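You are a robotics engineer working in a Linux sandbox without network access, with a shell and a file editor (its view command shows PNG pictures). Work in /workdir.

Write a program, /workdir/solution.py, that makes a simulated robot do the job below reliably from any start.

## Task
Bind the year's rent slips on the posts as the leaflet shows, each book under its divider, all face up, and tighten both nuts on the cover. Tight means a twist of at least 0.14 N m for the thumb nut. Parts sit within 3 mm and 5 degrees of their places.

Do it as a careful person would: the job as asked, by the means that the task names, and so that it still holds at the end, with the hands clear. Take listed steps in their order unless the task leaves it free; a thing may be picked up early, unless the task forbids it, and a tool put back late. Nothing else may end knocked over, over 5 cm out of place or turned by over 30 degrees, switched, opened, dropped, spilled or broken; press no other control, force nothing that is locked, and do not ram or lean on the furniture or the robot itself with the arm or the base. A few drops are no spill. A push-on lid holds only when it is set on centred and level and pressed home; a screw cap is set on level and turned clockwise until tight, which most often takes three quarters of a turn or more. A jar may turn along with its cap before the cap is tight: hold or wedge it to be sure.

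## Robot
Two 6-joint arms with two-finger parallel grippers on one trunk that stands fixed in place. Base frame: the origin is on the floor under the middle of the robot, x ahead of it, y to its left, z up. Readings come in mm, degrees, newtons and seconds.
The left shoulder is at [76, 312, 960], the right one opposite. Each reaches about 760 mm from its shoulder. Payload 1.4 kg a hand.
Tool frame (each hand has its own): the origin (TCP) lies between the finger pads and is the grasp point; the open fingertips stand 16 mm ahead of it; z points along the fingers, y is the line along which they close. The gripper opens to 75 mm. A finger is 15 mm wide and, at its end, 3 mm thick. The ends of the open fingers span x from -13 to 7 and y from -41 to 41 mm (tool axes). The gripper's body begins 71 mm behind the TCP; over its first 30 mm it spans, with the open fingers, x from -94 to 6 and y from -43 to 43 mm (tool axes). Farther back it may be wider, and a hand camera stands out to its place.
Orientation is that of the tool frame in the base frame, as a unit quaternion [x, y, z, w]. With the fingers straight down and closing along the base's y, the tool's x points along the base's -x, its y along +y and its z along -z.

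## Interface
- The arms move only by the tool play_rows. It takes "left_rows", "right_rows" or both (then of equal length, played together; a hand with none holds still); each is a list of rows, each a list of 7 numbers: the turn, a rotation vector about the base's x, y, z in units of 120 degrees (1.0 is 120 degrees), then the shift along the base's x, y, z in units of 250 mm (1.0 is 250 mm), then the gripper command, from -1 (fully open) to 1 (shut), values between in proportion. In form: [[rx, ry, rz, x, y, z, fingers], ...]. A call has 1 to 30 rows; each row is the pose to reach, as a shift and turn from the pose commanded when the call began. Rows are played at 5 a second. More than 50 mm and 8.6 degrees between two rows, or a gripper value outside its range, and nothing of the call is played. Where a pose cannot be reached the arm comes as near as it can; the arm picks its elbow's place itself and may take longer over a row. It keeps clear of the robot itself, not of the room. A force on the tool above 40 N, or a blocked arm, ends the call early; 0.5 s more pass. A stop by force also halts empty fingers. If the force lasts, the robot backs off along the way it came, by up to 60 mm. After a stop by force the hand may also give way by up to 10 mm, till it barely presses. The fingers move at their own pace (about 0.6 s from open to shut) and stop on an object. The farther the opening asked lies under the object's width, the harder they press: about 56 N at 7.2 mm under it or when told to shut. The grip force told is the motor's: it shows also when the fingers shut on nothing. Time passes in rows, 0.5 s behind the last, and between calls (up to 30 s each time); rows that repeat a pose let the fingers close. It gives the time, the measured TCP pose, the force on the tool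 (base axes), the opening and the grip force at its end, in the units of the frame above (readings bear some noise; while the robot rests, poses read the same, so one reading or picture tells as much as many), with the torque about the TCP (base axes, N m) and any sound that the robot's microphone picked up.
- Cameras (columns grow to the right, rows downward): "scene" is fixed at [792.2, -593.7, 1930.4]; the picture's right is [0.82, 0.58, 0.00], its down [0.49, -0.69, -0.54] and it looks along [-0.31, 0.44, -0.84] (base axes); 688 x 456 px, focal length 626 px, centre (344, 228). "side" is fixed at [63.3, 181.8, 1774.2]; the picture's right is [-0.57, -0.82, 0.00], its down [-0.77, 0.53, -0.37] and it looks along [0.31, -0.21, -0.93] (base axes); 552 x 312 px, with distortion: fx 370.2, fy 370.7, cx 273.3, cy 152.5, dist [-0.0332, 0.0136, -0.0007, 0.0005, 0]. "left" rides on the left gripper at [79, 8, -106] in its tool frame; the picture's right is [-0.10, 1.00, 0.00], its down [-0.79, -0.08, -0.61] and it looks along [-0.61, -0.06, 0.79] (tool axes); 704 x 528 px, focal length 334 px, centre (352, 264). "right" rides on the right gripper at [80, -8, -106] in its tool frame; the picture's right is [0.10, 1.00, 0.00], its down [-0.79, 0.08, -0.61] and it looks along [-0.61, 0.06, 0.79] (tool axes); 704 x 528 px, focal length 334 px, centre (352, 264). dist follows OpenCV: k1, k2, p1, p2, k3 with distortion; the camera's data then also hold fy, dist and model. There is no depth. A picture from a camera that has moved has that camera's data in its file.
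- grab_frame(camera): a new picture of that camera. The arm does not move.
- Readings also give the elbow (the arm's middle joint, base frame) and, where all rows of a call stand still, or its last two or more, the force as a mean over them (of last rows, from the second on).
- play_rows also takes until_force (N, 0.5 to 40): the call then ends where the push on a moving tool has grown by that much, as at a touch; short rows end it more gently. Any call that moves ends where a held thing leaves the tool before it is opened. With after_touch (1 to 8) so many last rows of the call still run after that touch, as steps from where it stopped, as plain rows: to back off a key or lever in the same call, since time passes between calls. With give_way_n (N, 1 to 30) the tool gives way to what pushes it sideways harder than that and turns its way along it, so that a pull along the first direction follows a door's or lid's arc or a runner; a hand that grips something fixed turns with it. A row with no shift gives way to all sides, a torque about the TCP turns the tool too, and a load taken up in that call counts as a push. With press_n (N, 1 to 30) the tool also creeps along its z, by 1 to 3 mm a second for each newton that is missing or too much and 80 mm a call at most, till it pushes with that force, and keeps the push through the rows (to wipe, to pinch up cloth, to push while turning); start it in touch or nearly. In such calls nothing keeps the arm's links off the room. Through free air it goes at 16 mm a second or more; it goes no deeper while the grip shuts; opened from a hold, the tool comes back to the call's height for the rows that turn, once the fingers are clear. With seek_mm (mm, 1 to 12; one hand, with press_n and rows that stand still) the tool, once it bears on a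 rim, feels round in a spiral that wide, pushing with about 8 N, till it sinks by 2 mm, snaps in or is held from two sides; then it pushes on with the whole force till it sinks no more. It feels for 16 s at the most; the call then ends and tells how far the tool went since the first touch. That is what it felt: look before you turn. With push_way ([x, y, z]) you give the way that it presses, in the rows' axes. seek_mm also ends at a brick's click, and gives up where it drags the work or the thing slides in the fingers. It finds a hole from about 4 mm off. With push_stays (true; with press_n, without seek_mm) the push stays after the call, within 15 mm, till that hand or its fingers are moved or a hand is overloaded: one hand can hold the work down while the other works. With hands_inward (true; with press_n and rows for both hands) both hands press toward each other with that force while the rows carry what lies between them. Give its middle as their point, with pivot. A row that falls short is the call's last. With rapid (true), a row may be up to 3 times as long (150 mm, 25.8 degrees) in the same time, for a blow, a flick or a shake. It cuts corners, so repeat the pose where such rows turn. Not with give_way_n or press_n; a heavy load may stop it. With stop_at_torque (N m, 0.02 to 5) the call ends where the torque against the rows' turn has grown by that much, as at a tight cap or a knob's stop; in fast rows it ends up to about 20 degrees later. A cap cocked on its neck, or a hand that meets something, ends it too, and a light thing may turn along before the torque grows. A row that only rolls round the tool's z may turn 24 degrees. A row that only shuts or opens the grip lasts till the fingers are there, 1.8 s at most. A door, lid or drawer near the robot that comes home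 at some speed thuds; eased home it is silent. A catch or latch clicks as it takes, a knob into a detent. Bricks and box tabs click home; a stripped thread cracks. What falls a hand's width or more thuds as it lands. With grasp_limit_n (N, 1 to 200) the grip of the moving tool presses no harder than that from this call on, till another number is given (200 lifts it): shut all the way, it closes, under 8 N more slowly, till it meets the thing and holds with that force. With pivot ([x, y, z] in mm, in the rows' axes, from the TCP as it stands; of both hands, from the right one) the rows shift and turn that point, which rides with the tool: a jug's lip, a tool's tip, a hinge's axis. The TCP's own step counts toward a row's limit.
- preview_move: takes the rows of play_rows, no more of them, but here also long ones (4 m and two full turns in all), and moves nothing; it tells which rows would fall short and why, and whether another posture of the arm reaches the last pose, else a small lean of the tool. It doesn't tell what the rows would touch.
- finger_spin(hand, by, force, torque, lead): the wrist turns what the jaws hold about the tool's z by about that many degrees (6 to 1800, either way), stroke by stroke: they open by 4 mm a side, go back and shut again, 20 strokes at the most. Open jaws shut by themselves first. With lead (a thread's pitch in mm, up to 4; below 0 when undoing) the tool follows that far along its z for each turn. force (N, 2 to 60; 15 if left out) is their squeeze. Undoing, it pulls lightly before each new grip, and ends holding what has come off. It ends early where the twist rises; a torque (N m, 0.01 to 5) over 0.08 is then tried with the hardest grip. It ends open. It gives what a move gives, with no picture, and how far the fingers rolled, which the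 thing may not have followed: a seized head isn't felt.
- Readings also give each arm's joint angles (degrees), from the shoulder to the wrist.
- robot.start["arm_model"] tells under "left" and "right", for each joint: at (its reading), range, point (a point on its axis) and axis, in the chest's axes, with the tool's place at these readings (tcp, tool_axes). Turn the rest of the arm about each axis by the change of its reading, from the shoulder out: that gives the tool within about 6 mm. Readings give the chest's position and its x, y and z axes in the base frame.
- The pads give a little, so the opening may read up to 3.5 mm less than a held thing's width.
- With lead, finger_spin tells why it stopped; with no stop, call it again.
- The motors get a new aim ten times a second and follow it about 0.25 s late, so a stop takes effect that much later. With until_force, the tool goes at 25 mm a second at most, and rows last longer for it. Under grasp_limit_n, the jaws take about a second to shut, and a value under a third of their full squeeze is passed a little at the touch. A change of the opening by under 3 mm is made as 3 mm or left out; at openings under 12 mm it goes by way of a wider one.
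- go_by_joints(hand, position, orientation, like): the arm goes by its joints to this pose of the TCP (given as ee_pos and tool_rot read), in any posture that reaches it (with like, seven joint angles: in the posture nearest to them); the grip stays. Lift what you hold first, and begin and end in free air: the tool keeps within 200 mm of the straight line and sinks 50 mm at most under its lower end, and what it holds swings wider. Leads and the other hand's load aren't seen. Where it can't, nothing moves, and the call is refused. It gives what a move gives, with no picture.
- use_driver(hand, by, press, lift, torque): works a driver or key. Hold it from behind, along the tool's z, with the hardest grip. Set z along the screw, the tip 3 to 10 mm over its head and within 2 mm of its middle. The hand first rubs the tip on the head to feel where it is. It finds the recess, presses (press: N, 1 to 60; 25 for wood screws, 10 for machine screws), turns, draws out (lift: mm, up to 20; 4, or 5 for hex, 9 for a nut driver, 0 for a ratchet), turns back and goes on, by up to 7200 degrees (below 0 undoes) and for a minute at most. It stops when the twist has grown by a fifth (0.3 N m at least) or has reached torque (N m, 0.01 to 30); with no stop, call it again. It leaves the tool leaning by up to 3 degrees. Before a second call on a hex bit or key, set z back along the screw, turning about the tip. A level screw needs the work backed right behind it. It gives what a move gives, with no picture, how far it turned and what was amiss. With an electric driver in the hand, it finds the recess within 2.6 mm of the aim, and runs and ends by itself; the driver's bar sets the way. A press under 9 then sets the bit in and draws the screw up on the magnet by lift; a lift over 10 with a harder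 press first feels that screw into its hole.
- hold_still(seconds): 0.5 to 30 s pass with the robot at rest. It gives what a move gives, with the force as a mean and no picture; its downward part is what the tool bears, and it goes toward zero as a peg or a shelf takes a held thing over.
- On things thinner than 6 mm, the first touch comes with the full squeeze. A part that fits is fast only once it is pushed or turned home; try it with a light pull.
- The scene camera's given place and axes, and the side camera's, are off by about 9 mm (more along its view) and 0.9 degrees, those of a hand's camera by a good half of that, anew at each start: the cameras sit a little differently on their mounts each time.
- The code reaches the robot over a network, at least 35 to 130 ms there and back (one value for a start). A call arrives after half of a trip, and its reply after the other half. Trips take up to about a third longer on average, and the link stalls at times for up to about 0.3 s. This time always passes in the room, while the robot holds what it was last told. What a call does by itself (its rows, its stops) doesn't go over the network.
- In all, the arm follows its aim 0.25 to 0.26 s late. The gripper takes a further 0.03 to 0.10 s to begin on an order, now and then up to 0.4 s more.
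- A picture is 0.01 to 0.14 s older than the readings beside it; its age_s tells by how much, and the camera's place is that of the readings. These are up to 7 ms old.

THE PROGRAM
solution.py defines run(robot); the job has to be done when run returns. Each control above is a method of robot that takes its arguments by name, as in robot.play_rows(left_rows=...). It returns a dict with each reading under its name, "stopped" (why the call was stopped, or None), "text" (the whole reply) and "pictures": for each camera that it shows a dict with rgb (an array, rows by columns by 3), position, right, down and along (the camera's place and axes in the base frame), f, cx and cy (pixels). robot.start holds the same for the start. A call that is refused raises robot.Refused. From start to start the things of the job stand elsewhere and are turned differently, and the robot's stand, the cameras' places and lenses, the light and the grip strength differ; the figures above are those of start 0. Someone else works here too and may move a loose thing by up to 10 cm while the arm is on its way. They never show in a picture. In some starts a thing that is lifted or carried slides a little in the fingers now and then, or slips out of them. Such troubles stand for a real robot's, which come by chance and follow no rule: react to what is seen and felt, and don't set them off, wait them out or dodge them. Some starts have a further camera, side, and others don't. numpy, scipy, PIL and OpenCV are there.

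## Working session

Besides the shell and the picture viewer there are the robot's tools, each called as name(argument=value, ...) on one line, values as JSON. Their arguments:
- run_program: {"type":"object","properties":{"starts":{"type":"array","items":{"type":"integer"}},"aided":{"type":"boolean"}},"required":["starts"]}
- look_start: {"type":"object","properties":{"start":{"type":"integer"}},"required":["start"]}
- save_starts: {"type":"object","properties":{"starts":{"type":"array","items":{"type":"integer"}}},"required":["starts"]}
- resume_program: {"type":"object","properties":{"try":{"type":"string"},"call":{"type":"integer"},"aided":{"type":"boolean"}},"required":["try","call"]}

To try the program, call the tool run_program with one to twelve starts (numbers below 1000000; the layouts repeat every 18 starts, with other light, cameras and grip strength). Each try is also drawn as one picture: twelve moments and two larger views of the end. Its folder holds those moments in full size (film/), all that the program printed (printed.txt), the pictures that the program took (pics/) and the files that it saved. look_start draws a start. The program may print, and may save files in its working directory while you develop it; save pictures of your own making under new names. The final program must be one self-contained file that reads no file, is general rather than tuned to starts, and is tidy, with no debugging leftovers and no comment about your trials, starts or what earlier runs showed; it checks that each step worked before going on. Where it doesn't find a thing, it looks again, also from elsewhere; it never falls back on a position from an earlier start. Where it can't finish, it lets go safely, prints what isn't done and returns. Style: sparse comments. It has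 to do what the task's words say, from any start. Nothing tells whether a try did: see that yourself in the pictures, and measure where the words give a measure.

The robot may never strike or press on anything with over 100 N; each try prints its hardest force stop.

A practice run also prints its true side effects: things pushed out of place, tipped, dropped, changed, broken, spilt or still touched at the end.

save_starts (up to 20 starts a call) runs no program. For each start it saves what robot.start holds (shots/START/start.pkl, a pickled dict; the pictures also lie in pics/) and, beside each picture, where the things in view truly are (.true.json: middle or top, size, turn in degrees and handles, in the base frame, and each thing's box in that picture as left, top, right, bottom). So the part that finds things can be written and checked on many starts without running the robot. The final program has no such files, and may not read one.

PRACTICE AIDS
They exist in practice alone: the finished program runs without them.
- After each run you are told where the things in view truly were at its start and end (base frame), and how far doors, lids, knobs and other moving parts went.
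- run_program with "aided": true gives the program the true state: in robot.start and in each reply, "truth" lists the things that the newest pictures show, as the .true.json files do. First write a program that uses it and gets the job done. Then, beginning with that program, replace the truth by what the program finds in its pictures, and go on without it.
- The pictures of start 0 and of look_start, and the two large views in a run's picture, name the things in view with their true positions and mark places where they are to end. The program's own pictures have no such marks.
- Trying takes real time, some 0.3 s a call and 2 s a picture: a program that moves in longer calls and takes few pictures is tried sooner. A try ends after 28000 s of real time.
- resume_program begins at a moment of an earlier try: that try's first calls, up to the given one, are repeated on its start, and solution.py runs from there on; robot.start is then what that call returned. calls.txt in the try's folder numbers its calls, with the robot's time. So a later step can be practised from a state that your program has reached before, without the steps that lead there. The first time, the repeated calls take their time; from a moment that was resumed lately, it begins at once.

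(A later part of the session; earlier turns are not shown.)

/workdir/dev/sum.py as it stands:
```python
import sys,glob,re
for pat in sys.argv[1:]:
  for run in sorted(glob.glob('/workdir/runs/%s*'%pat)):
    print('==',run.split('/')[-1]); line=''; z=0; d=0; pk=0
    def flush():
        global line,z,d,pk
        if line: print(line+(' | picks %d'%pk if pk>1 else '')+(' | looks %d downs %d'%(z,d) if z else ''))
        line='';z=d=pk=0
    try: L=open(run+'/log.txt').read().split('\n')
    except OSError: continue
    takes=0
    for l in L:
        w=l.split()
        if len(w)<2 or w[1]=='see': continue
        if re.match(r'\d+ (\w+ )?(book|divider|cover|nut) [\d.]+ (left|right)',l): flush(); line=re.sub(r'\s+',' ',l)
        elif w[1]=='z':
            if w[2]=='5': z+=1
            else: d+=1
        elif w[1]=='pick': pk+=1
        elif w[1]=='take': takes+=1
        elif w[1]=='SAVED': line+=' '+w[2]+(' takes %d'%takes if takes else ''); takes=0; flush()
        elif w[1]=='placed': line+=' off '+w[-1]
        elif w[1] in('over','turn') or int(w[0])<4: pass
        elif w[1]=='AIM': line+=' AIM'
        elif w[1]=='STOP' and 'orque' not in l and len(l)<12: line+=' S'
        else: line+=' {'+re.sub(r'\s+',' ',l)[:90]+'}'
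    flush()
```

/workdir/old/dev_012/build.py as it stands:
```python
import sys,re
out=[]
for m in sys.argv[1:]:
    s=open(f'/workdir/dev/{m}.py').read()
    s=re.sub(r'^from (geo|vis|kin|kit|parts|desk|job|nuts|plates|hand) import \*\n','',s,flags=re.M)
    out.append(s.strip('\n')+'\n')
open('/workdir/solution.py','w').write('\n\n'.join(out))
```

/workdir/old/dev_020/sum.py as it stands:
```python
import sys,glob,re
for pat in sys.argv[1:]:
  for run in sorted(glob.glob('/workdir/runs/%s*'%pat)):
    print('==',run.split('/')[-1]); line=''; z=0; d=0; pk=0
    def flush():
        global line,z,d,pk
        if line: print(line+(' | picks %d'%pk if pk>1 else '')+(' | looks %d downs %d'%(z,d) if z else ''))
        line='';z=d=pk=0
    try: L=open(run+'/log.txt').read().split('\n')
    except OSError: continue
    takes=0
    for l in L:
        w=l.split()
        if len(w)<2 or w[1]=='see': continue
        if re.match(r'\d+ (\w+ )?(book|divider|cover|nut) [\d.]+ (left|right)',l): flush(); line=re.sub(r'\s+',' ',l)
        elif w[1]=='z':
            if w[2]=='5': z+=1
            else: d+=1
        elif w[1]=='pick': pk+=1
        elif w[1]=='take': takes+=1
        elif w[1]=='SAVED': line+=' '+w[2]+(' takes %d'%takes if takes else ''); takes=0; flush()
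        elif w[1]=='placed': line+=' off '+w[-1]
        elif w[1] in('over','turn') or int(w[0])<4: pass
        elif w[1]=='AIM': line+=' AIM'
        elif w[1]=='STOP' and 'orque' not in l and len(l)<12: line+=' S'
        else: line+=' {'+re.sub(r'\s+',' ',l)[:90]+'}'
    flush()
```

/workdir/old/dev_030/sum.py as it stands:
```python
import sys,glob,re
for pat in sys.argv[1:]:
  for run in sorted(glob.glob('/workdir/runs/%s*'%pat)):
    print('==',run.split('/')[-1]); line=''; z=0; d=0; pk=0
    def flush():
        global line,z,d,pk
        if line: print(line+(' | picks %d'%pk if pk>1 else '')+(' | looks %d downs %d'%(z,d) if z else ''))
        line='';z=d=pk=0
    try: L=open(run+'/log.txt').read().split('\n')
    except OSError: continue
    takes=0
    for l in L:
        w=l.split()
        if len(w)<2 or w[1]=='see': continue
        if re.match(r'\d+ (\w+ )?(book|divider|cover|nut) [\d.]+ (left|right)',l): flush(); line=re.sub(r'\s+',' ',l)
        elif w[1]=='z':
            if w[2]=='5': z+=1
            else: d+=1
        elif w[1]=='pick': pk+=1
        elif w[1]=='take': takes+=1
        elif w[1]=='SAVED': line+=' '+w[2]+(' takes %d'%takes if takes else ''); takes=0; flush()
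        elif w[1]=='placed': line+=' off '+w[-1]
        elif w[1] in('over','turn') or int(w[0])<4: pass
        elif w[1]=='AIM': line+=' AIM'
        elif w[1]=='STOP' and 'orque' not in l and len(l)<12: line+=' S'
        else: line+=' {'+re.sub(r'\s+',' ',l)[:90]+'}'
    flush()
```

```bash
cd /workdir; mkdir -p old/dev_032; cp dev/*.py old/dev_032; sed -i "s/elif w\[1\] in('over','turn') or int(w\[0\])<4: pass/elif w[1] in('over','turn','TEXT') or int(w[0])<4 or 'torque grew' in l: pass/; s/if re.match(r'\\\\d+ (\\\\w+ )?(book|divider|cover|nut) /if re.match(r'\\\\d+ (\\\\w+ )?(book|divider|cover|nut|shift) /" dev/sum.py; python3 dev/sum.py 032 | cut -c1-420
```

```text
== 032_start17
10 yellow book 16.10 left [-0. 3. 4.3][122. 122. -10.7] None off 1.24 t=55 | looks 3 downs 2
36 yellow divider 24.09 left [-0. 19.6 8.2][116.4 116.4 -20.5] None off 1.92 t=95 | looks 3 downs 4
66 green book 14.34 left [-0. 3. 4.3][122. 122. -10.7] None off 1.63 t=124 | looks 2 downs 2
89 green divider 29.28 right [-0. -5.6 8.2][-116.4 116.4 20.5] None off 1.88 t=163 | looks 3 downs 2
115 blue book 17.93 left [-0. 4.3 4.6][119.3 119.3 -15.7] None off 1.27 t=209 | looks 5 downs 2
145 blue divider 14.56 left [-0. 3. 7.8][122. 122. -10.7] None off 1.10 t=237 | looks 2 downs 2
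167 red book 26.29 right [-0. -5.6 4.7][-116.4 116.4 20.5] None off 0.92 t=287 | looks 5 downs 4
202 red divider 17.15 left [-0. 3. 7.8][122. 122. -10.7] None off 0.78 t=320 | picks 2 | looks 1 downs 2
225 cover 19.62 left [-0. 5.6 6.7][116.4 116.4 -20.5] None off 1.04 t=342 | looks 1 downs 2
 {247 inspect nut 70.0 [ 104.7 -138.2 5.8][ 1.2 1.9 -1.2] 2.23}
247 nut 17.79 right [-1.7 -4.9 6.7][-92.3 128.7 20.5] {266 wrench right -15 145.43 -70.57} {332 STOP None [0.5, 0.0, 0.2]} t=540 takes 13 | looks 2 downs 1
 AIM {336 inspect nut 36.0 [-181.7 -137.5 -3.2][-52.9 -84. 17.8] 98.71} {339 inspect nut 36.359177 [-184.2 -134.8 -13.1][ 1.7 -48.4 -19.2] 48.16}
339 shift 47.10 left [260.2 -99.2 751.3][178.3 11.7 -15.6] [ 371.1 195.5 745. ] 13.21 AIM {346 inspect nut 57.253536 [-182.2 -136.2 -4.6][ -9.4 -48.5 4.3] 49.43}
346 shift 54.88 left [260.5 -99.8 754.3][178.3 11.2 -15.6] [ 371.1 195.5 745. ] 14.10 {351 inspect nut 58.242424 [-181.1 -138.3 -0.3][ -8.2 -47.2 8.4] 47.90}
351 shift 65.23 left [ 256.6 -101.2 748.7][175.5 15.9 -27.8] [ 371.1 195.5 745. ] 18.50 {354 STOP None [-0.6, 1.5, 1.3]} {368 inspect nut 52.414463 [-181.2 -134.6 0.9][ -8.4 -44.1 3.1] 44.85} | picks 5
368 shift 64.26 left [260. -98.9 751.3][178.4 10.4 -15.6] [ 371.1 195.5 745. ] 11.19 {371 locate nut 0.49 [264. -98. 757.]} {373 inspect nut 63.0597 [-181.2 -136.3 -1.2][ -8.7 -43.1 6.9] 43.96}
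373 shift 71.80 left [ 260.2 -100.1 754.3][178.2 12.5 -15.6] [ 371.1 195.5 745. ] 10.76 {376 locate nut 0.52 [ 267. -101. 757.]} {378 inspect nut 64.01515 [-182.1 -136.7 -5. ][ -7.8 -43.7 6.6] 44.31}
378 shift 93.80 left [256.5 -99.1 748.7][175.8 14.1 -27.8] [ 371.1 195.5 745. ] 15.34 {381 locate nut 0.59 [267. -98. 757.]} {383 inspect nut 61.134327 [-182.3 -134.7 -5.4][-10. -43.2 8. ] 44.31}
383 shift 64.14 left [260.3 -98.2 751.3][178.4 10.9 -15.6] [ 371.1 195.5 745. ] 10.92 {386 locate nut 0.52 [264. -98. 757.]} {388 inspect nut 64.01515 [-181.9 -136.1 -4.5][ -9.3 -43.1 9.7] 44.04}
388 shift 71.80 left [260.4 -99.5 754.3][178. 13.6 -15.6] [ 371.1 195.5 745. ] 10.80 {391 locate nut 0.51 [ 267. -101. 757.]} {393 inspect nut 63.0597 [-181.1 -136.1 -1.6][ -7.8 -43.5 4.5] 44.21}
393 shift 71.83 left [260.3 -99.8 754.3][178.2 12.5 -15.6] [ 371.1 195.5 745. ] 10.88 {396 locate nut 0.56 [ 267. -101. 757.]} {398 inspect nut 64.01515 [-182.2 -136.7 -5.6][ -7.1 -43.4 5.4] 44.00}
398 shift 93.68 left [256.5 -99.1 748.7][175.8 14.4 -27.8] [ 371.1 195.5 745. ] 15.07 {401 locate nut 0.63 [267. -98. 757.]} {403 inspect nut 61.87677 [-183. -135.5 -7.9][ -8.5 -44.2 6.7] 45.03}
403 shift 71.94 left [260.4 -98.5 754.3][178.1 13.2 -15.6] [ 371.1 195.5 745. ] 11.29 {408 inspect nut 61.231884 [-181.3 -136. -1.2][ -6.9 -43.7 0.8] 44.26}
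408 shift 71.84 left [260.4 -99.9 754.3][178.3 11.3 -15.6] [ 371.1 195.5 745. ] 10.90 {411 locate nut 0.56 [ 267. -101. 757.]} {413 inspect nut 62.55842 [-182.3 -135. -5.6][ -9. -44.1 5.5] 45.03}
413 shift 64.30 left [260.3 -98.5 751.3][178.4 11.1 -15.6] [ 371.1 195.5 745. ] 11.29 {416 locate nut 0.50 [ 267. -101. 757.]} {418 inspect nut 65.01492 [-181.3 -135.8 -1.2][ -4.7 -43.9 -3.3] 44.18}
418 shift 64.13 left [260. -99.7 751.3][178.2 12.3 -15.6] [ 371.1 195.5 745. ] 10.87 {421 locate nut 0.54 [267. -98. 757.]} {423 inspect nut 64.01515 [-181.7 -135.6 -4.1][ -9.2 -44.6 5.7] 45.51}
423 shift 72.03 left [260.6 -99.2 754.3][178.3 11.2 -15.6] [ 371.1 195.5 745. ] 11.55 {426 locate nut 0.54 [264. -98. 757.]} {428 inspect nut 64.01515 [-181.8 -135. -2.5][ -9.6 -44.7 7.2] 45.73}
428 shift 64.47 left [260.1 -98.8 751.3][178.3 11.6 -15.6] [ 371.1 195.5 745. ] 11.67 {431 locate nut 0.55 [267. -98. 757.]} {433 inspect nut 62.060608 [-181.9 -136.1 -4.2][ -8.7 -44.2 5.8] 45.06}
433 shift 71.96 left [260.4 -99.6 754.3][178.2 12.1 -15.6] [ 371.1 195.5 745. ] 11.31 {438 inspect nut 58.367645 [-181.6 -136.8 -4.7][-10.7 -42.6 12.1] 43.87}
438 shift 93.66 left [257. -99.4 748.7][176.1 12.5 -27.9] [ 371.1 195.5 745. ] 14.96 AIM {464 inspect nut 70.0 [-56.3 155.9 5.2][ 0.3 0.3 -3.1] 0.45} | picks 4
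464 nut 10.57 left [-4.2 -1. 6.6][-18.7 164. 2.5] {485 wrench left -15 78.58 -137.42} {552 STOP None [-0.2, 0.0, -0.4]} t=925 takes 12 | looks 3 downs 1
 {553 wrench left -15 70.49 -145.51} {570 STOP None [0.0, -0.3, -0.1]} {571 wrench left -15 78.79 -137.21} AIM
== 032_start8
10 yellow book 79.84 left [-0. 22.1 4.6][110.4 110.4 -29.6] None AIM off 1.90 t=135 | looks 19 downs 12
99 yellow divider 23.93 right [ 0. -2.5 6.9][-122. -122. -10.7] None off 2.38 t=172 | looks 2 downs 2
124 green book 27.64 right [-0. -5.6 4.7][-116.4 116.4 20.5] None off 0.99 t=205 | looks 2 downs 2
148 green divider 73.04 right [-1.6 -1.6 10.3][-122.1 121.5 -1.1] [ 394. -302.2 756. ] AIM
165 green divider 19.23 right [ 0. -2.5 6.9][-122. -122. -10.7] None off 1.63 t=263 | looks 3 downs 2
190 blue book 19.21 right [ 0. -2.5 3.4][-122. -122. -10.7] None off 1.44 t=293 | looks 3 downs 2
215 blue divider 63.80 left [-0. 5.6 8.2][116.4 116.4 -20.5] [ 391.6 -146.7 756. ]
232 blue divider 22.14 right [ 0. -2.5 6.9][-122. -122. -10.7] None off 1.22 t=359 | looks 3 downs 2
257 red book 20.05 right [ 0. -2.5 3.4][-122. -122. -10.7] None {267 STOP stopped in row 6 (right hand): the held thing left the tool; the commanded pose i} {270 locate red book 0.87 [ 510. -251. 761.]} {272 inspect red book 200.11905 [ 0.4 -191.8 10.6][ 7.2 0.4 1.6] 7.18}
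272 red book 21.09 right [ 0. -2.5 4.9][-122. -122. -10.7] None off 0.91 t=412 | looks 3 downs 5
302 red divider 45.19 right [ -0. -20.9 8.2][-113.4 113.4 25.1] None off 0.77 t=444 | looks 3 downs 2
326 cover 85.49 right [ -2.8 -19.1 10.3][-123.4 -116.3 -31.9] [ 391.6 -146.7 758. ]
343 cover 19.21 right [ 0. -2.5 5.4][-122. -122. -10.7] None off 1.04 t=497 | looks 2 downs 2
 {367 inspect nut 70.0 [ -52.5 -133.4 5.6][-0.5 -0.9 2.1] 1.04}
367 nut 16.91 right [ 3.2 3.5 6.7][155. 69.2 -27.3] {384 wrench right -15 124.89 -73.11} t=682 takes 14 | looks 1 downs 1
 {461 inspect nut 61.35211 [-182.8 82.3 -9.8][ -0.5 -40.9 1. ] 40.91}
461 shift 41.11 right [ 322.3 13.7 751.3][ -1.3 170. 0.1] [ 391.5 -145.9 745. ] 24.91 {472 inspect nut 54.914288 [-187.2 79.5 6.3][ 6.3 -37.5 -15.3] 37.92} | picks 2
472 nut 36.31 right [ 5.1 -0.2 6.7][-175.1 4.2 38.8] {475 locate nut 0.87 [ 579. -203. 757.]} AIM {483 locate nut 0.62 [ 333. 22. 757.]} {485 inspect nut 54.914288 [-186.6 82.2 7.4][-13.2 -35.7 28.8] 37.62}
485 nut 41.36 right [ 5.1 0.4 6.7][174.7 6.5 -38.7] {499 inspect nut 66.057144 [-183.3 75.2 -4.2][ 1.1 -14.3 12.4] 14.35} | picks 3
499 nut 66.40 right [ 5. -1. 6.7][-172.5 17.4 38.2] {502 locate nut 0.90 [ 315. 7. 757.]} {504 inspect nut 68.01428 [-181.6 75.6 -10. ][ -2.6 -20.9 15.5] 20.99}
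504 shift 27.19 right [ 316.9 7.3 747. ][177.9 -20.6 9.3] [ 391.5 -145.9 745. ] 6.86 {509 inspect nut 64.12857 [-182.2 78.9 -11.9][ 3.6 -29.7 -3.4] 29.91}
509 shift 29.99 right [ 317.5 9.7 747.7][177.1 -13.5 21.7] [ 391.5 -145.9 745. ] 8.97 {516 inspect nut 62.228573 [-182. 74.2 -3.5][ 0.6 -29.9 5. ] 29.85}
516 shift 29.74 right [ 317.5 6.6 747. ][178.5 -16. 9.4] [ 391.5 -145.9 745. ] 8.92 {524 locate nut 0.84 [ 327. 4. 757.]} {526 inspect nut 62.060608 [-181.6 72.1 0.9][ -4. -50.6 4.8] 50.71}
526 shift 35.58 left [ 318.2 5. 747. ][-177.7 -22. -9.3] [ 388.6 12.1 745. ] 11.68 {534 inspect nut 54.114937 [-182.5 74.7 -5.4][ -5.9 -49.9 10.4] 50.14}
534 shift 44.00 left [ 322.4 6.2 751.3][ 0.1 170. -0. ] [ 388.6 12.1 745. ] 10.14 {547 inspect nut 56.7 [-187. 75.5 5.2][ 4.9 -49.3 -15.5] 49.33} | picks 3
547 shift 44.75 left [ 316.6 5.7 747.7][-175.8 -20.7 -21.6] [ 388.6 12.1 745. ] 29.75 AIM {567 inspect nut 70.0 [-109.7 78.9 5.8][ 0.3 -0.4 -5.9] 0.56}
567 nut 27.16 left [ 1.2 -5. 6.7][-127.7 100. 28.3] {588 wrench right -25 96.84 -29.16} t=1126 takes 22 | picks 2 | looks 2 downs 1
 {700 wrench right -15 124.94 -79.06} {723 wrench right -25 97.04 -28.96} {743 STOP None [-0.4, -0.8, -0.1]} AIM
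```

```bash
cd /workdir; sed -n '/^334 /,/^376 locate/p' runs/032_start17/log.txt | cut -c1-200; sed -n '/^438 shift/,/^464 insp/p' runs/032_start17/log.txt | cut -c1-200; grep -A1 '^332 TEXT' runs/032_start17/log.txt | cut -c1-250; ls runs/032_start17/d3[3-7]*
```

```text
334 AIM [ 1.   1.8  0.1 -1.2  0.4  1. ]
336   see n=307 sh=0.75 err=[ 0.   0.6 -0.6  0.2  0.2  0. ] 
336 inspect nut 36.0 [-181.7 -137.5   -3.2][-52.9 -84.   17.8] 98.71
339   see n=280 sh=0.71 err=[ 1.2  1.1  0.8  0.2  0.8 -0.1] 
339 inspect nut 36.359177 [-184.2 -134.8  -13.1][  1.7 -48.4 -19.2] 48.16
339 shift 47.10 left [260.2 -99.2 751.3][178.3  11.7 -15.6] [ 371.1  195.5  745. ] 13.21
342   see n=151 sh=0.71 err=[ 2.9 -0.   2.8  0.3 -0.3  0.1] 
342 over nut (25 0.66) [-4.5  0.2  0.3]
344 AIM [ 0.9  0.5  1.1 -0.8  0.6  1.7]
346   see n=186 sh=0.97 err=[ 0.1 -0.3 -3.   0.3  0.4  0.1] 
346 inspect nut 57.253536 [-182.2 -136.2   -4.6][ -9.4 -48.5   4.3] 49.43
346 shift 54.88 left [260.5 -99.8 754.3][178.3  11.2 -15.6] [ 371.1  195.5  745. ] 14.10
348   see n=145 sh=0.71 err=[-0.3 -2.9 -0.1  1.2  0.  -0.5] 
348 over nut (23 0.64) [-0.2  1.4 -1.1]
351   see n=132 sh=0.73 err=[ 1.1 -5.8  0.1  2.1  0.3 -0.1] 
351 inspect nut 58.242424 [-181.1 -138.3   -0.3][ -8.2 -47.2   8.4] 47.90
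351 shift 65.23 left [ 256.6 -101.2  748.7][175.5  15.9 -27.8] [ 371.1  195.5  745. ] 18.50
353   see n=121 sh=0.76 err=[ 0.9 -0.3  0.9  0.3 -0.3 -0. ] 
353 over nut (23 0.64) [ 3.7 -1.8 -0. ]
354 TEXT left hand out of reach, approached as far as the arm can: row 4 (row 4: the arm would meet the robot's body; short by 6.0 mm and 1.0 degrees)
354 STOP None [-0.6, 1.5, 1.3]
355   see n=121 sh=0.73 err=[ 2.8  0.2 -0.4  0.2 -0.2  0.2] 
355 over nut (25 0.74) [ 9.7 -1.1  0.6]
357   see n=108 sh=0.84 err=[ 2.8  1.2  0.6  0.4 -0.3  0.1] 
357 pick nut [-1.3 -5.4] 5.62 True (21 0.95)
359   see n=104 sh=0.83 err=[ 3.5  2.   0.1  0.3 -0.4  0.5] 
359 pick nut [-3.4 -6. ] 4.48 True (18 0.86)
361   see n=118 sh=0.86 err=[ 1.4  0.4 -0.6  0.2 -0.3  0.3] 
361 pick nut [-3.4  1.7] 1.41 True (29 0.97)
363   see n=103 sh=0.77 err=[ 0.9 -0.3 -0.5  0.2 -0.1  0.1] 
363 pick nut [-1.6  4.5] -1.15 True (21 0.81)
365   see n=115 sh=0.80 err=[ 1.4 -0.2 -0.4  0.5 -0.  -0.3] 
365 pick nut [ 4.4  0.4] 0.88 True (26 0.96)
368   see n=139 sh=0.77 err=[ 0.6 -1.4  0.5  0.8  0.2  0. ] 
368 inspect nut 52.414463 [-181.2 -134.6    0.9][ -8.4 -44.1   3.1] 44.85
368 shift 64.26 left [260.  -98.9 751.3][178.4  10.4 -15.6] [ 371.1  195.5  745. ] 11.19
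370   see n=148 sh=0.76 err=[ 0.7 -0.7  1.3  0.2 -0.2 -0. ] 
370 over nut (21 0.53) [ 5.4  0.5 -1.2]
371   see n=122 sh=0.80 err=[-0.2 -0.3 -0.4 -0.2 -0.2  0.2] 
371 locate nut 0.49 [264. -98. 757.]
373   see n=128 sh=0.67 err=[ 1.5 -5.   0.9  2.1  0.4 -0.2] 
373 inspect nut 63.0597 [-181.2 -136.3   -1.2][ -8.7 -43.1   6.9] 43.96
373 shift 71.80 left [ 260.2 -100.1  754.3][178.2  12.5 -15.6] [ 371.1  195.5  745. ] 10.76
375   see n=129 sh=0.70 err=[ 0.3 -1.1  0.5 -0.1 -0.2  0.1] 
375 over nut (18 0.51) [ 0.7 -0.6 -0.5]
376   see n=113 sh=0.76 err=[ 0.3 -1.1  0.3 -0.1 -0.3  0.1] 
376 locate nut 0.52 [ 267. -101.  757.]
438 shift 93.66 left [257.  -99.4 748.7][176.1  12.5 -27.9] [ 371.1  195.5  745. ] 14.96
440   see n=119 sh=0.78 err=[ 0.9 -0.7  0.5  0.2  0.   0. ] 
440 over nut (21 0.68) [-1.1 -2.5  1.4]
442   see n=118 sh=0.78 err=[ 1.9 -0.5 -0.7  0.3 -0.1 -0.2] 
442 over nut (25 0.96) [ 1.1 -2.3  1. ]
444   see n=115 sh=0.82 err=[ 2.7  1.3 -1.1  0.4 -0.2  0.2] 
444 pick nut [-0.1 -5.3] 0.73 True (19 0.90)
446   see n=108 sh=0.79 err=[ 1.  -0.1 -0.7  0.4 -0.1 -0.1] 
446 pick nut [-2.5  5.1] 2.03 True (23 0.92)
448   see n=120 sh=0.84 err=[ 1.2 -0.2 -0.5  0.4 -0.2 -0.1] 
448 pick nut [-2.8 -1.7] 0.17 True (27 0.96)
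450   see n=116 sh=0.81 err=[ 1.5 -0.7 -0.5  0.2 -0.1 -0.1] 
450 pick nut [ 2.3  0.6] 0.81 True (26 0.96)
453   see n=158 sh=0.86 err=[ 1.7 -1.7 -0.6 -0.3 -0.4  0.4] held 0.38 [-3.3  0.   6.9][  11.2 -114.    -7.2]
455 AIM [ 1.  -1.6 -0.8  3.   1.7  1. ]
457   see n=51 sh=0.76 err=[-4.4  0.2 -0.7  0.3  0.4 -0.1] held 0.50 [-3.3  0.   6.9][  11.2 -114.    -7.2]
459   see n=17 sh=0.63 err=[-4.4  0.2 -0.7  0.3  0.4 -0.1] FAIL held 0.45 [-3.3  0.   6.9][  11.2 -114.    -7.2]
464   see n=546 sh=0.91 err=[ 0.8 -1.3  0.9 -0.2 -0.5 -0.1] 
464 inspect nut 70.0 [-56.3 155.9   5.2][ 0.3  0.3 -3.1] 0.45
332 TEXT right hand out of reach, approached as far as the arm can: row 1 (row 1: the arm can't take that pose from this posture; short by 0.0 mm and 3.0 degrees)
332 STOP None [0.5, 0.0, 0.2]
runs/032_start17/d336.jpg
runs/032_start17/d339.jpg
runs/032_start17/d342.jpg
runs/032_start17/d346.jpg
runs/032_start17/d348.jpg
runs/032_start17/d351.jpg
runs/032_start17/d353.jpg
runs/032_start17/d355.jpg
runs/032_start17/d357.jpg
runs/032_start17/d359.jpg
runs/032_start17/d361.jpg
runs/032_start17/d363.jpg
runs/032_start17/d365.jpg
runs/032_start17/d368.jpg
runs/032_start17/d370.jpg
runs/032_start17/d371.jpg
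runs/032_start17/d373.jpg
runs/032_start17/d375.jpg
runs/032_start17/d376.jpg
runs/032_start17/d378.jpg
```

```bash
cd /workdir && ls dev && wc -l dev/{geo,kin,vis,parts,hand,desk,carry,plates,nuts,job,dbg}.py && cat dev/build.py && ls runs | tail -8
```

```text
build.py
carry.py
cls0.py
dbg.py
desk.py
dm.py
e1.py
e10.py
e11.py
e12.py
e13.py
e2.py
e3.py
e4.py
e5.py
e6.py
e7.py
e8.py
e9.py
ed.py
geo.py
hand.py
job.py
kin.py
kit.py
ld.py
mont.py
mounts.pkl
nuts.py
parts.py
plates.py
sum.py
t1.py
t10.py
t11.py
t12.py
t13.py
t14.py
t15.py
t16.py
t17.py
t18.py
t19.py
t2.py
t20.py
t21.py
t22.py
t23.py
t24.py
t25.py
t26.py
t27.py
t28.py
t29.py
t3.py
t30.py
t31.py
t4.py
t5.py
t6.py
t7.py
t8.py
t9.py
vis.py
vis_old.py
x.py
   86 dev/geo.py
   94 dev/kin.py
  267 dev/vis.py
  171 dev/parts.py
  205 dev/hand.py
  242 dev/desk.py
  172 dev/carry.py
  122 dev/plates.py
  234 dev/nuts.py
   69 dev/job.py
   60 dev/dbg.py
 1722 total
import sys,re
args=sys.argv[1:]; final='final' in args
resume=[a for a in args if ':' in a]; extra=[a for a in args if ':' not in a and a!='final']
out=[]
for m in 'geo kin vis parts hand desk carry plates nuts job'.split()+([] if final else ['dbg'])+extra:
    s=open(f'/workdir/dev/{m}.py').read()
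    s=re.sub(r'^from (geo|vis|kin|kit|parts|desk|job|nuts|plates|hand|carry) import \*\n','',s,flags=re.M)
    out.append(s.strip('\n')+'\n')
s='\n\n'.join(out)
if resume: s=s.replace('RESUME=None','RESUME=%r'%(resume[0].split(':'),))
open('/workdir/solution.py','w').write(s)
026_start5
027_start5
028_start5
029_start0
030_start5
031_start5
032_start17
032_start8
```

```bash
cd /workdir && cat dev/geo.py dev/kin.py dev/vis.py
```

```text
import functools

import cv2
import numpy as np
from scipy.spatial.transform import Rotation as Rot

UP = np.array([0., 0., 1.])


def rot(v):
    return Rot.from_rotvec(np.asarray(v, float), degrees=True).as_matrix()


def rotvec(R):
    return Rot.from_matrix(R).as_rotvec(degrees=True)


def rz(a):
    return rot([0, 0, a])


def unit(v):
    return v / np.linalg.norm(v, axis=-1, keepdims=True)


def norm(v):
    return float(np.linalg.norm(v))


def wrap(a, period=360.):
    return (a + period / 2) % period - period / 2


def bearing(v):
    return float(np.degrees(np.arctan2(v[1], v[0])))


def angle(a, b):
    return float(np.degrees(np.arccos(np.clip(unit(a) @ unit(b), -1, 1))))


class Pose:
    """A rigid motion; millimetres and degrees throughout."""

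    def __init__(self, p=(0, 0, 0), R=None):
        self.p = np.array(p, float)
        self.R = np.eye(3) if R is None else np.array(R, float)

    def __matmul__(self, o):
        return Pose(self.p + self.R @ o.p, self.R @ o.R)

    def __call__(self, pts):
        return np.asarray(pts, float) @ self.R.T + self.p

    @property
    def inv(self):
        return Pose(-self.R.T @ self.p, self.R.T)

    @property
    def yaw(self):
        return float(np.degrees(np.arctan2(self.R[1, 0] - self.R[0, 1], self.R[0, 0] + self.R[1, 1])))

    @property
    def tilt(self):
        return angle(self.R[:, 2], UP)

    def shifted(self, d):
        return Pose(self.p + d, self.R)

    def turned(self, v, about=None):
        c = self.p if about is None else np.asarray(about, float)
        R = rot(v)
        return Pose(c + R @ (self.p - c), R @ self.R)

    def toward(self, o, s):
        return self.stepped(s * self.step_to(o))

    def step_to(self, o):
        return np.r_[o.p - self.p, rotvec(o.R @ self.R.T)]

    def stepped(self, step):
        return self.turned(step[3:]).shifted(step[:3])

    def gap(self, o):
        step = self.step_to(o)
        return norm(step[:3]), norm(step[3:])
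from geo import *


BAR_FRONT, BAR_TOP = 168., 870.
BULK = np.array([(100, y, -110) for y in (-22, 22)] +
                [(x, y, z) for x in (-94, 6) for y in (-45, 45) for z in (-71, -120, -166)])


def bar_clearance(pose):
    """How far the hand's camera and the wrist stay from the robot's crossbar."""
    x, _, z = pose(BULK).T
    return np.maximum(x - BAR_FRONT, z - BAR_TOP).min()


class Chain:
    """One arm's kinematics: a turning base, three parallel joints and a two-axis wrist."""

    def __init__(self, start, hand):
        model = start['arm_model'][hand]
        used = [0, 1, 3, 4, 5, 6]
        at = np.array(model['at'])[used]
        self.limits = np.array(model['range'])[used]
        points = np.array(model['point'])[used] + start['chest position']
        axes = unit(np.array(model['axis'])[used])
        tool = Pose(np.add(model['tcp'], start['chest position']),
                    Rot.from_matrix(np.transpose(model['tool_axes'])).as_matrix())
        for j in range(5, -1, -1):
            back = Pose().turned(-at[j] * axes[j], points[j])
            points[j + 1:], axes[j + 1:], tool = back(points[j + 1:]), axes[j + 1:] @ back.R.T, back @ tool
        self.axes = axes.round()
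        self.side = -self.axes[0, 2]
        self.base = points[0]
        self.shoulder = np.array([points[1, 0] - self.base[0], points[1, 2]])
        self.upper, self.fore = (points[2] - points[1])[[0, 2]], (points[3] - points[2])[[0, 2]]
        self.link = points[4, 2] - points[3, 2]
        wrist = np.array([points[3, 0], self.base[1], points[4, 2]])
        points[4] = points[5] = wrist
        points[1:4, 1] = self.base[1]
        self.points, self.zero = points, Pose(tool.p, tool.R.round())
        self.wrist = self.zero.inv(wrist)

    def forward(self, q):
        pose = self.zero
        for j in range(5, -1, -1):
            pose = pose.turned(q[j] * self.axes[j], self.points[j])
        return pose

    def inverse(self, pose):
        """Joint angles for a pose, and by how many millimetres the arm could reach farther."""
        w = pose(self.wrist) - [*self.base[:2], 0]
        heading = bearing(w)
        R = rz(-heading) @ pose.R
        slope = np.arctan2(R[0, 2], R[2, 2]) % (2 * np.pi)
        swing = np.degrees(np.arccos(np.clip(-self.side * R[1, 2], -1, 1)))
        d = np.array([np.hypot(w[0], w[1]), w[2]]) - self.shoulder - self.link * np.array([np.sin(slope), np.cos(slope)])
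        a, b, c = norm(self.upper), norm(self.fore), norm(d)
        bend = np.arccos(np.clip((c * c - a * a - b * b) / (2 * a * b), -1, 1))
        lift = np.arctan2(*d) - np.arctan2(b * np.sin(bend), a + b * np.cos(bend)) - np.arctan2(*self.upper)
        elbow = bend - np.arctan2(*self.fore) + np.arctan2(*self.upper)
        rest = (rot([0, np.degrees(slope), 0]) @ rot(swing * self.axes[4])).T @ R @ self.zero.R.T
        roll = np.degrees(np.arctan2(rest[0, 2], rest[0, 0]))
        return np.array([-self.side * heading, *np.degrees([lift, elbow, slope - lift - elbow]), swing, roll]), a + b - c


class Arm:
    """A chain whose joint readings and foot are a little off; by how much is learnt from one look per posture."""
    SPREAD = np.array([1., 1., 1., 2.5, 2.5, 2.5, 25., 25., 4.])
    NOISE = np.array([1.5, 1.5, 1.5, .3, .3, .3])

    def __init__(self, chain):
        self.chain, self.offsets, self.shift, self.looks = chain, np.zeros(6), np.zeros(3), []

    def forward(self, q):
        return self.chain.forward(q + self.offsets).shifted(self.shift)

    def inverse(self, pose):
        q, spare = self.chain.inverse(pose.shifted(-self.shift))
        return q - self.offsets, spare

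    def slack(self, pose):
        """The least room left at a pose, in any joint or to the robot's crossbar; below zero it is out of reach."""
        q, spare = self.inverse(pose)
        room = np.minimum(q - self.chain.limits[:, 0], self.chain.limits[:, 1] - q)
        clear = bar_clearance(pose.shifted(-self.shift))
        return min(room.min(), spare - 6., clear, bar_clearance(self.chain.forward(q)) if 0 < clear < 30 else clear)

    def learn(self, q, pose):
        expected = self.forward(q)
        J = np.column_stack([100 * expected.step_to(self.forward(q + .01 * e)) for e in np.eye(6)] + [np.eye(6, 3)])
        seen = expected.step_to(pose) + J @ np.r_[self.offsets, self.shift]
        self.looks = [look for look in self.looks if np.abs(look[0] - q).max() > 8]
        self.looks.append((q, J * self.SPREAD / self.NOISE[:, None], seen / self.NOISE))
        A, b = (np.concatenate([look[i] for look in self.looks]) for i in (1, 2))
        self.offsets, self.shift = np.split(self.SPREAD * np.linalg.solve(A.T @ A + np.eye(9), A.T @ b), [6])
from geo import *

WOOD = np.array([205., 165., 112.])
FLAT = np.array([1., 1., 0, 0, 0, .4])

# hue, saturation and value ranges once the picture is balanced on the board's wood
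SHADES = {
    'yellow': (39, 62, .52, 1.01, .40, 9),
    'green': (90, 160, .35, 1.01, .10, 9),
    'blue': (203, 238, .33, 1.01, .12, 9),
    'red': (-18, 14, .42, 1.01, .18, 9),
    'dark': (-61, 301, 0, .42, 0, .50),
    'wood': (22, 40, .28, .64, .30, 9),
    'paper': (-61, 301, 0, .30, .66, 9),
    'brass': (24, 62, .62, 1.01, .10, 9),
    'finger': (-61, 301, 0, .55, 0, .40),
    'rib': (10, 42, .3, 1.01, .05, 9),
    'bore': (-61, 301, 0, 1.01, 0, 9),
}
# shades that are told by being darker than their surroundings: by what share, within how many pixels
DARKER = {'rib': (.82, 45), 'bore': (.7, 21)}


class View:
    """A picture, balanced on the wood, with its lens and the pose that the robot gives for it."""

    def __init__(self, pic, gain=None):
        self.given = Pose(pic['position'], Rot.from_matrix(np.c_[pic['right'], pic['down'], pic['along']]).as_matrix())
        self.f = np.array([pic['f'], pic.get('fy', pic['f'])], float)
        self.c = np.array([pic['cx'], pic['cy']], float) - .5
        self.dist = pic.get('dist')
        raw = np.asarray(pic['rgb'], np.float32)
        self.h, self.w = raw.shape[:2]
        few = np.ascontiguousarray(raw[::3, ::3])
        H, S, V = cv2.split(cv2.cvtColor(few / 255, cv2.COLOR_RGB2HSV))
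        wood = (H > 25) & (H < 41) & (S > .3) & (S < .57) & (V > .35)
        if gain is None or wood.mean() > .08:
            gain = WOOD / np.median(few[wood], 0) if wood.sum() > 50 else np.ones(3)
        self.gain = gain
        self.img = raw * gain.astype(np.float32)
        H, self.S, self.V = cv2.split(cv2.cvtColor(cv2.GaussianBlur(self.img, (0, 0), .6) / 255, cv2.COLOR_RGB2HSV))
        self.H = (H + 60) % 360 - 60
        self.hidden = np.zeros((self.h, self.w), np.float32)
        self.masks = {}

    def mask(self, shade):
        if shade not in self.masks:
            h0, h1, s0, s1, v0, v1 = SHADES[shade]
            m = (self.H > h0) & (self.H < h1) & (self.S >= s0) & (self.S < s1) & (self.V >= v0) & (self.V < v1)
            if shade in DARKER:
                share, size = DARKER[shade]
                m &= self.V < share * cv2.morphologyEx(self.V, cv2.MORPH_CLOSE, np.ones((size, size)))
            if shade == 'brass':
                m |= (self.H > 44) & (self.H < 70) & (self.S > .25) & (self.V > .8)
            self.masks[shade] = m.astype(np.float32)
        return self.masks[shade]

    def pixel(self, P):
        """Pixels of points given in the camera's frame."""
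        x = P[..., :2] / np.maximum(P[..., 2:], 1.)
        if self.dist is not None:
            k1, k2, _, _, k3 = self.dist
            r2 = np.minimum((x * x).sum(-1, keepdims=True), 2.)
            x = x * (1 + r2 * (k1 + r2 * (k2 + r2 * k3)))
        return x * self.f + self.c

    def ray(self, uv):
        x = (np.asarray(uv, float) - self.c) / self.f
        return np.concatenate([x, np.ones_like(x[..., :1])], -1)

    def at(self, img, uv, outside=0.):
        uv = np.asarray(uv, np.float32)
        if not uv.size:
            return np.zeros(uv.shape[:-1] + img.shape[2:])
        flat = uv.reshape(len(uv), -1, 2)
        got = cv2.remap(img, flat, None, cv2.INTER_LINEAR, borderValue=(outside,) * 3)
        return got.reshape(uv.shape[:-1] + img.shape[2:])

    def free(self, uv):
        return self.at(self.hidden, uv, 1.) < .01

    def hide(self, P, margin):
        """Marks the hull of points in the camera's frame as hidden."""
        hull = cv2.convexHull(np.clip(self.pixel(P), -3000, 3000).round().astype(np.int32))
        cv2.fillConvexPoly(self.hidden, hull, 1.)
        if margin:
            cv2.polylines(self.hidden, [hull], True, 1., 2 * margin)


class Edges:
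    """Points on the border of a face of one shade, with the border's direction and outward normal."""

    def __init__(self, shade, P, T, N, drop=0.):
        self.shade, self.P, self.T, self.N = shade, P, T, N
        self.drop = np.broadcast_to(drop, len(P))

    @classmethod
    def line(cls, shade, a, b, drop=0., z=0., step=3., trim=1.5):
        a, b = np.r_[a, z], np.r_[b, z]
        t, length = unit(b - a), norm(b - a)
        s = np.linspace(trim, length - trim, max(2, int(length / step)))
        return cls(shade, a + s[:, None] * t, np.tile(t, (len(s), 1)), np.tile(np.cross(t, UP), (len(s), 1)), drop)

    @classmethod
    def box(cls, shade, x0, x1, y0, y1, drop=0., z=0., step=3.):
        c = [(x0, y0), (x1, y0), (x1, y1), (x0, y1)]
        return [cls.line(shade, c[i], c[(i + 1) % 4], drop, z, step) for i in range(4)]

    @classmethod
    def ring(cls, shade, radius, n, z=0.):
        a = np.arange(n) * 2 * np.pi / n
        N = np.c_[np.cos(a), np.sin(a), 0 * a]
        return cls(shade, radius * N + z * UP, np.cross(UP, N), N)


class Body:
    """A thing's look: its edges, points inside its faces, and boxes that hide what lies behind it."""

    def __init__(self, edges, boxes=(), looks=()):
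        self.shades = np.concatenate([[e.shade] * len(e.P) for e in edges])
        self.P, self.T, self.N, self.drop = (np.concatenate([getattr(e, k) for e in edges])
                                             for k in ('P', 'T', 'N', 'drop'))
        self.boxes, self.looks = np.array(boxes, float).reshape(-1, 2, 3), looks

    def outline(self, eye):
        """The edges as seen from eye: a side of the face's own shade moves its edge to the bottom."""
        sight = unit(eye - self.P)
        P = self.P - np.outer(self.drop * ((sight * self.N).sum(1) > 0), UP)
        steep = np.abs(sight[:, 2]) > .25
        return Edges(self.shades[steep], P[steep], self.T[steep], self.N[steep])

    def covers(self, eye, P, margin=1.2, before=.995):
        d = P - eye
        d = np.where(np.abs(d) < 1e-9, 1e-9, d)
        hit = np.zeros(len(P), bool)
        for low, high in self.boxes:
            a, b = (low - [margin, margin, 0] - eye) / d, (high + [margin, margin, 0] - eye) / d
            near, far = np.minimum(a, b).max(1), np.maximum(a, b).min(1)
            hit |= (near < far) & (far > 0) & (near < before)
        return hit


class Thing:
    """A body at a pose that is known to about give millimetres; ways scales that along and about x, y, z."""

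    def __init__(self, name, body, pose=None, give=8., ways=FLAT):
        self.name, self.body, self.pose, self.give, self.ways = name, body, pose, give, ways


class Sight:
    """The edge points of some bodies that a camera at a given pose should see."""

    def __init__(self, view, cam, bodies, poses, blockers=()):
        seen = [body.outline(pose.inv(cam.p)) for body, pose in zip(bodies, poses)]
        P = np.concatenate([pose(e.P) for e, pose in zip(seen, poses)])
        owner = np.concatenate([np.full(len(e.P), i) for i, e in enumerate(seen)])
        Q = cam.inv(P)
        ok = (Q[:, 2] > 20) & view.free(view.pixel(Q))
        for i, (body, pose) in enumerate([*zip(bodies, poses), *((t.body, t.pose) for t in blockers)]):
            if len(body.boxes):
                ok[ok] = ~body.covers(pose.inv(cam.p), pose.inv(P[ok])) | (owner[ok] == i)
        self.T = np.concatenate([e.T @ pose.R.T for e, pose in zip(seen, poses)])[ok]
        self.N = np.concatenate([e.N @ pose.R.T for e, pose in zip(seen, poses)])[ok]
        self.shades = np.concatenate([e.shade for e in seen])[ok]
        self.view, self.P, self.owner = view, P[ok], owner[ok]

    def search(self, cam, reach):
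        """Looks across each edge for the end of its shade; gives the spots, the normals and which were found."""
        view, to_cam = self.view, cam.inv
        uv = view.pixel(to_cam(self.P))
        t = unit(view.pixel(to_cam(self.P + .2 * self.T)) - uv + 1e-9)
        n = np.c_[t[:, 1], -t[:, 0]]
        n *= np.where((n * (view.pixel(to_cam(self.P + .2 * self.N)) - uv)).sum(1) < 0, -1, 1)[:, None]
        s = np.arange(-reach - 4, reach + 4.1, .5)
        line = uv[:, None] + s[None, :, None] * n[:, None]
        member = np.zeros(line.shape[:2], np.float32)
        for shade in set(self.shades):
            k = self.shades == shade
            member[k] = view.at(view.mask(shade), line[k])
        run = np.cumsum(member, 1)
        i = np.arange(8, len(s) - 8)
        step = (2 * run[:, i] - run[:, i - 6] - run[:, i + 6]) / 6 - member[:, i] / 6
        if reach <= 3:
            step = np.maximum(step, .6 * (run[:, i - 2] - run[:, i - 6]) / 4 * (np.abs(s[i]) < .1))
        step = step * (view.at(view.hidden, line[:, i], 1.) < .01)
        best = (step - .25 * np.abs(s[i]) / reach).argmax(1)
        rows = np.arange(len(uv))
        found = step[rows, best] > .5
        colour = sum(view.at(view.img, line + k * t[:, None]) for k in (-1, 0, 1)) / 3
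        slope = np.zeros(line.shape[:2])
        slope[:, 1:-1] = np.linalg.norm(colour[:, 2:] - colour[:, :-2], axis=2)
        near = i[best][:, None] + np.arange(-3, 4)
        peak = near[rows, (slope[rows[:, None], near] * np.array([.6, .8, .95, 1, .95, .8, .6])).argmax(1)]
        near = peak[:, None] + np.arange(-2, 3)
        w = slope[rows[:, None], near]
        w = np.maximum(w - .5 * w.max(1, keepdims=True), 0) + 1e-6
        spot = uv + n * ((w * s[near]).sum(1) / w.sum(1))[:, None]
        return spot, n, found & (slope[rows, peak] > 6)


class Fit:
    """Fits a camera and things to the edges in a picture.

    spread, and each row of give, tell how far the camera and that thing may be off along and about x, y, z.
    """

    def __init__(self, view, cam, things, give=0., spread=0., blockers=(), reaches=(14, 7, 3, 2)):
        lever = Pose([0, 0, 150.])
        first = [t.pose for t in things] + [cam @ lever]
        sigma = np.zeros((len(first), 6))
        sigma[:-1], sigma[-1] = give, spread
        x = np.zeros_like(sigma)
        poses, self.cam, doubt = first, cam, sigma
        self.good, self.owner, self.points = np.zeros(0, bool), np.zeros(0, int), np.zeros((0, 3))
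        for reach in reaches:
            sight = Sight(view, self.cam, [t.body for t in things], poses[:-1], blockers)
            if len(sight.P) < 8:
                break
            spot, n, found = sight.search(self.cam, reach)
            own, rows = sight.owner, np.arange(len(spot))
            origin, turn = np.array([p.p for p in poses]), np.array([p.R for p in poses])
            local = np.einsum('nji,nj->ni', turn[own], sight.P - origin[own])
            for scale in [*np.geomspace(reach + 1, max(reach / 2.5, 1.), 4), None]:
                origin, turn = np.array([p.p for p in poses]), np.array([p.R for p in poses])
                P = origin[own] + np.einsum('nij,nj->ni', turn[own], local)
                Q = self.cam.inv(P)
                miss = ((view.pixel(Q) - spot) * n).sum(1)
                if scale is None:
                    break
                nf = n * view.f / Q[:, 2:]
                pull = np.c_[nf, -(nf * Q[:, :2]).sum(1) / Q[:, 2]] @ self.cam.R.T
                J = np.zeros((len(P), *sigma.shape))
                J[rows, own] = np.c_[pull, np.radians(np.cross(P - origin[own], pull))]
                J[:, -1] = -np.c_[pull, np.radians(np.cross(P - origin[-1], pull))]
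                J = (J * sigma).reshape(len(P), -1)
                w = found * np.maximum(1 - (miss / scale) ** 2, 0) ** 2 / (.5 * scale) ** 2
                cover = np.linalg.inv(J.T @ (J * w[:, None]) + np.eye(x.size))
                x -= (cover @ (J.T @ (w * miss) + x.ravel())).reshape(x.shape)
                poses = [p.stepped(d) for p, d in zip(first, x * sigma)]
                self.cam = poses[-1] @ lever.inv
            doubt = np.sqrt(np.diag(cover)).reshape(x.shape) * sigma
            self.good, self.owner, self.points = found & (np.abs(miss) < 1.), own, P
        self.things, self.poses, self.doubts = things, dict(zip(things, poses)), dict(zip(things, doubt))
        self.doubt = doubt[-1]
        self.count = int(self.good.sum())
        self.share = self.count / max(len(self.good), 1)

    def support(self, thing):
        """How many of a thing's edge points were found, and what share of those in sight that is."""
        hits = self.good[self.owner == self.things.index(thing)]
        return int(hits.sum()), hits.sum() / max(len(hits), 1)


def sweep(view, cam, things, span):
    """Pans and tilts the camera by up to span degrees to where the things' faces best match their shades."""
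    grid = np.arange(-span, span + .1, .75)
    turns = np.array([(a, b, 0) for a in grid for b in grid])
    Rs = Rot.from_rotvec(turns, degrees=True).as_matrix()
    score = np.zeros(len(turns))
    for thing in things:
        for shade, P, weight in thing.body.looks:
            Q = cam.inv(thing.pose(P))
            Q = Q[Q[:, 2] > 20]
            if len(Q):
                uv = view.pixel(Q @ Rs)
                score += weight * ((view.at(view.mask(shade), uv) - .5) * view.free(uv)).sum(1) / len(P)
    return Pose(cam.p, cam.R @ Rs[(score - .0003 * (turns ** 2).sum(1)).argmax()])
```

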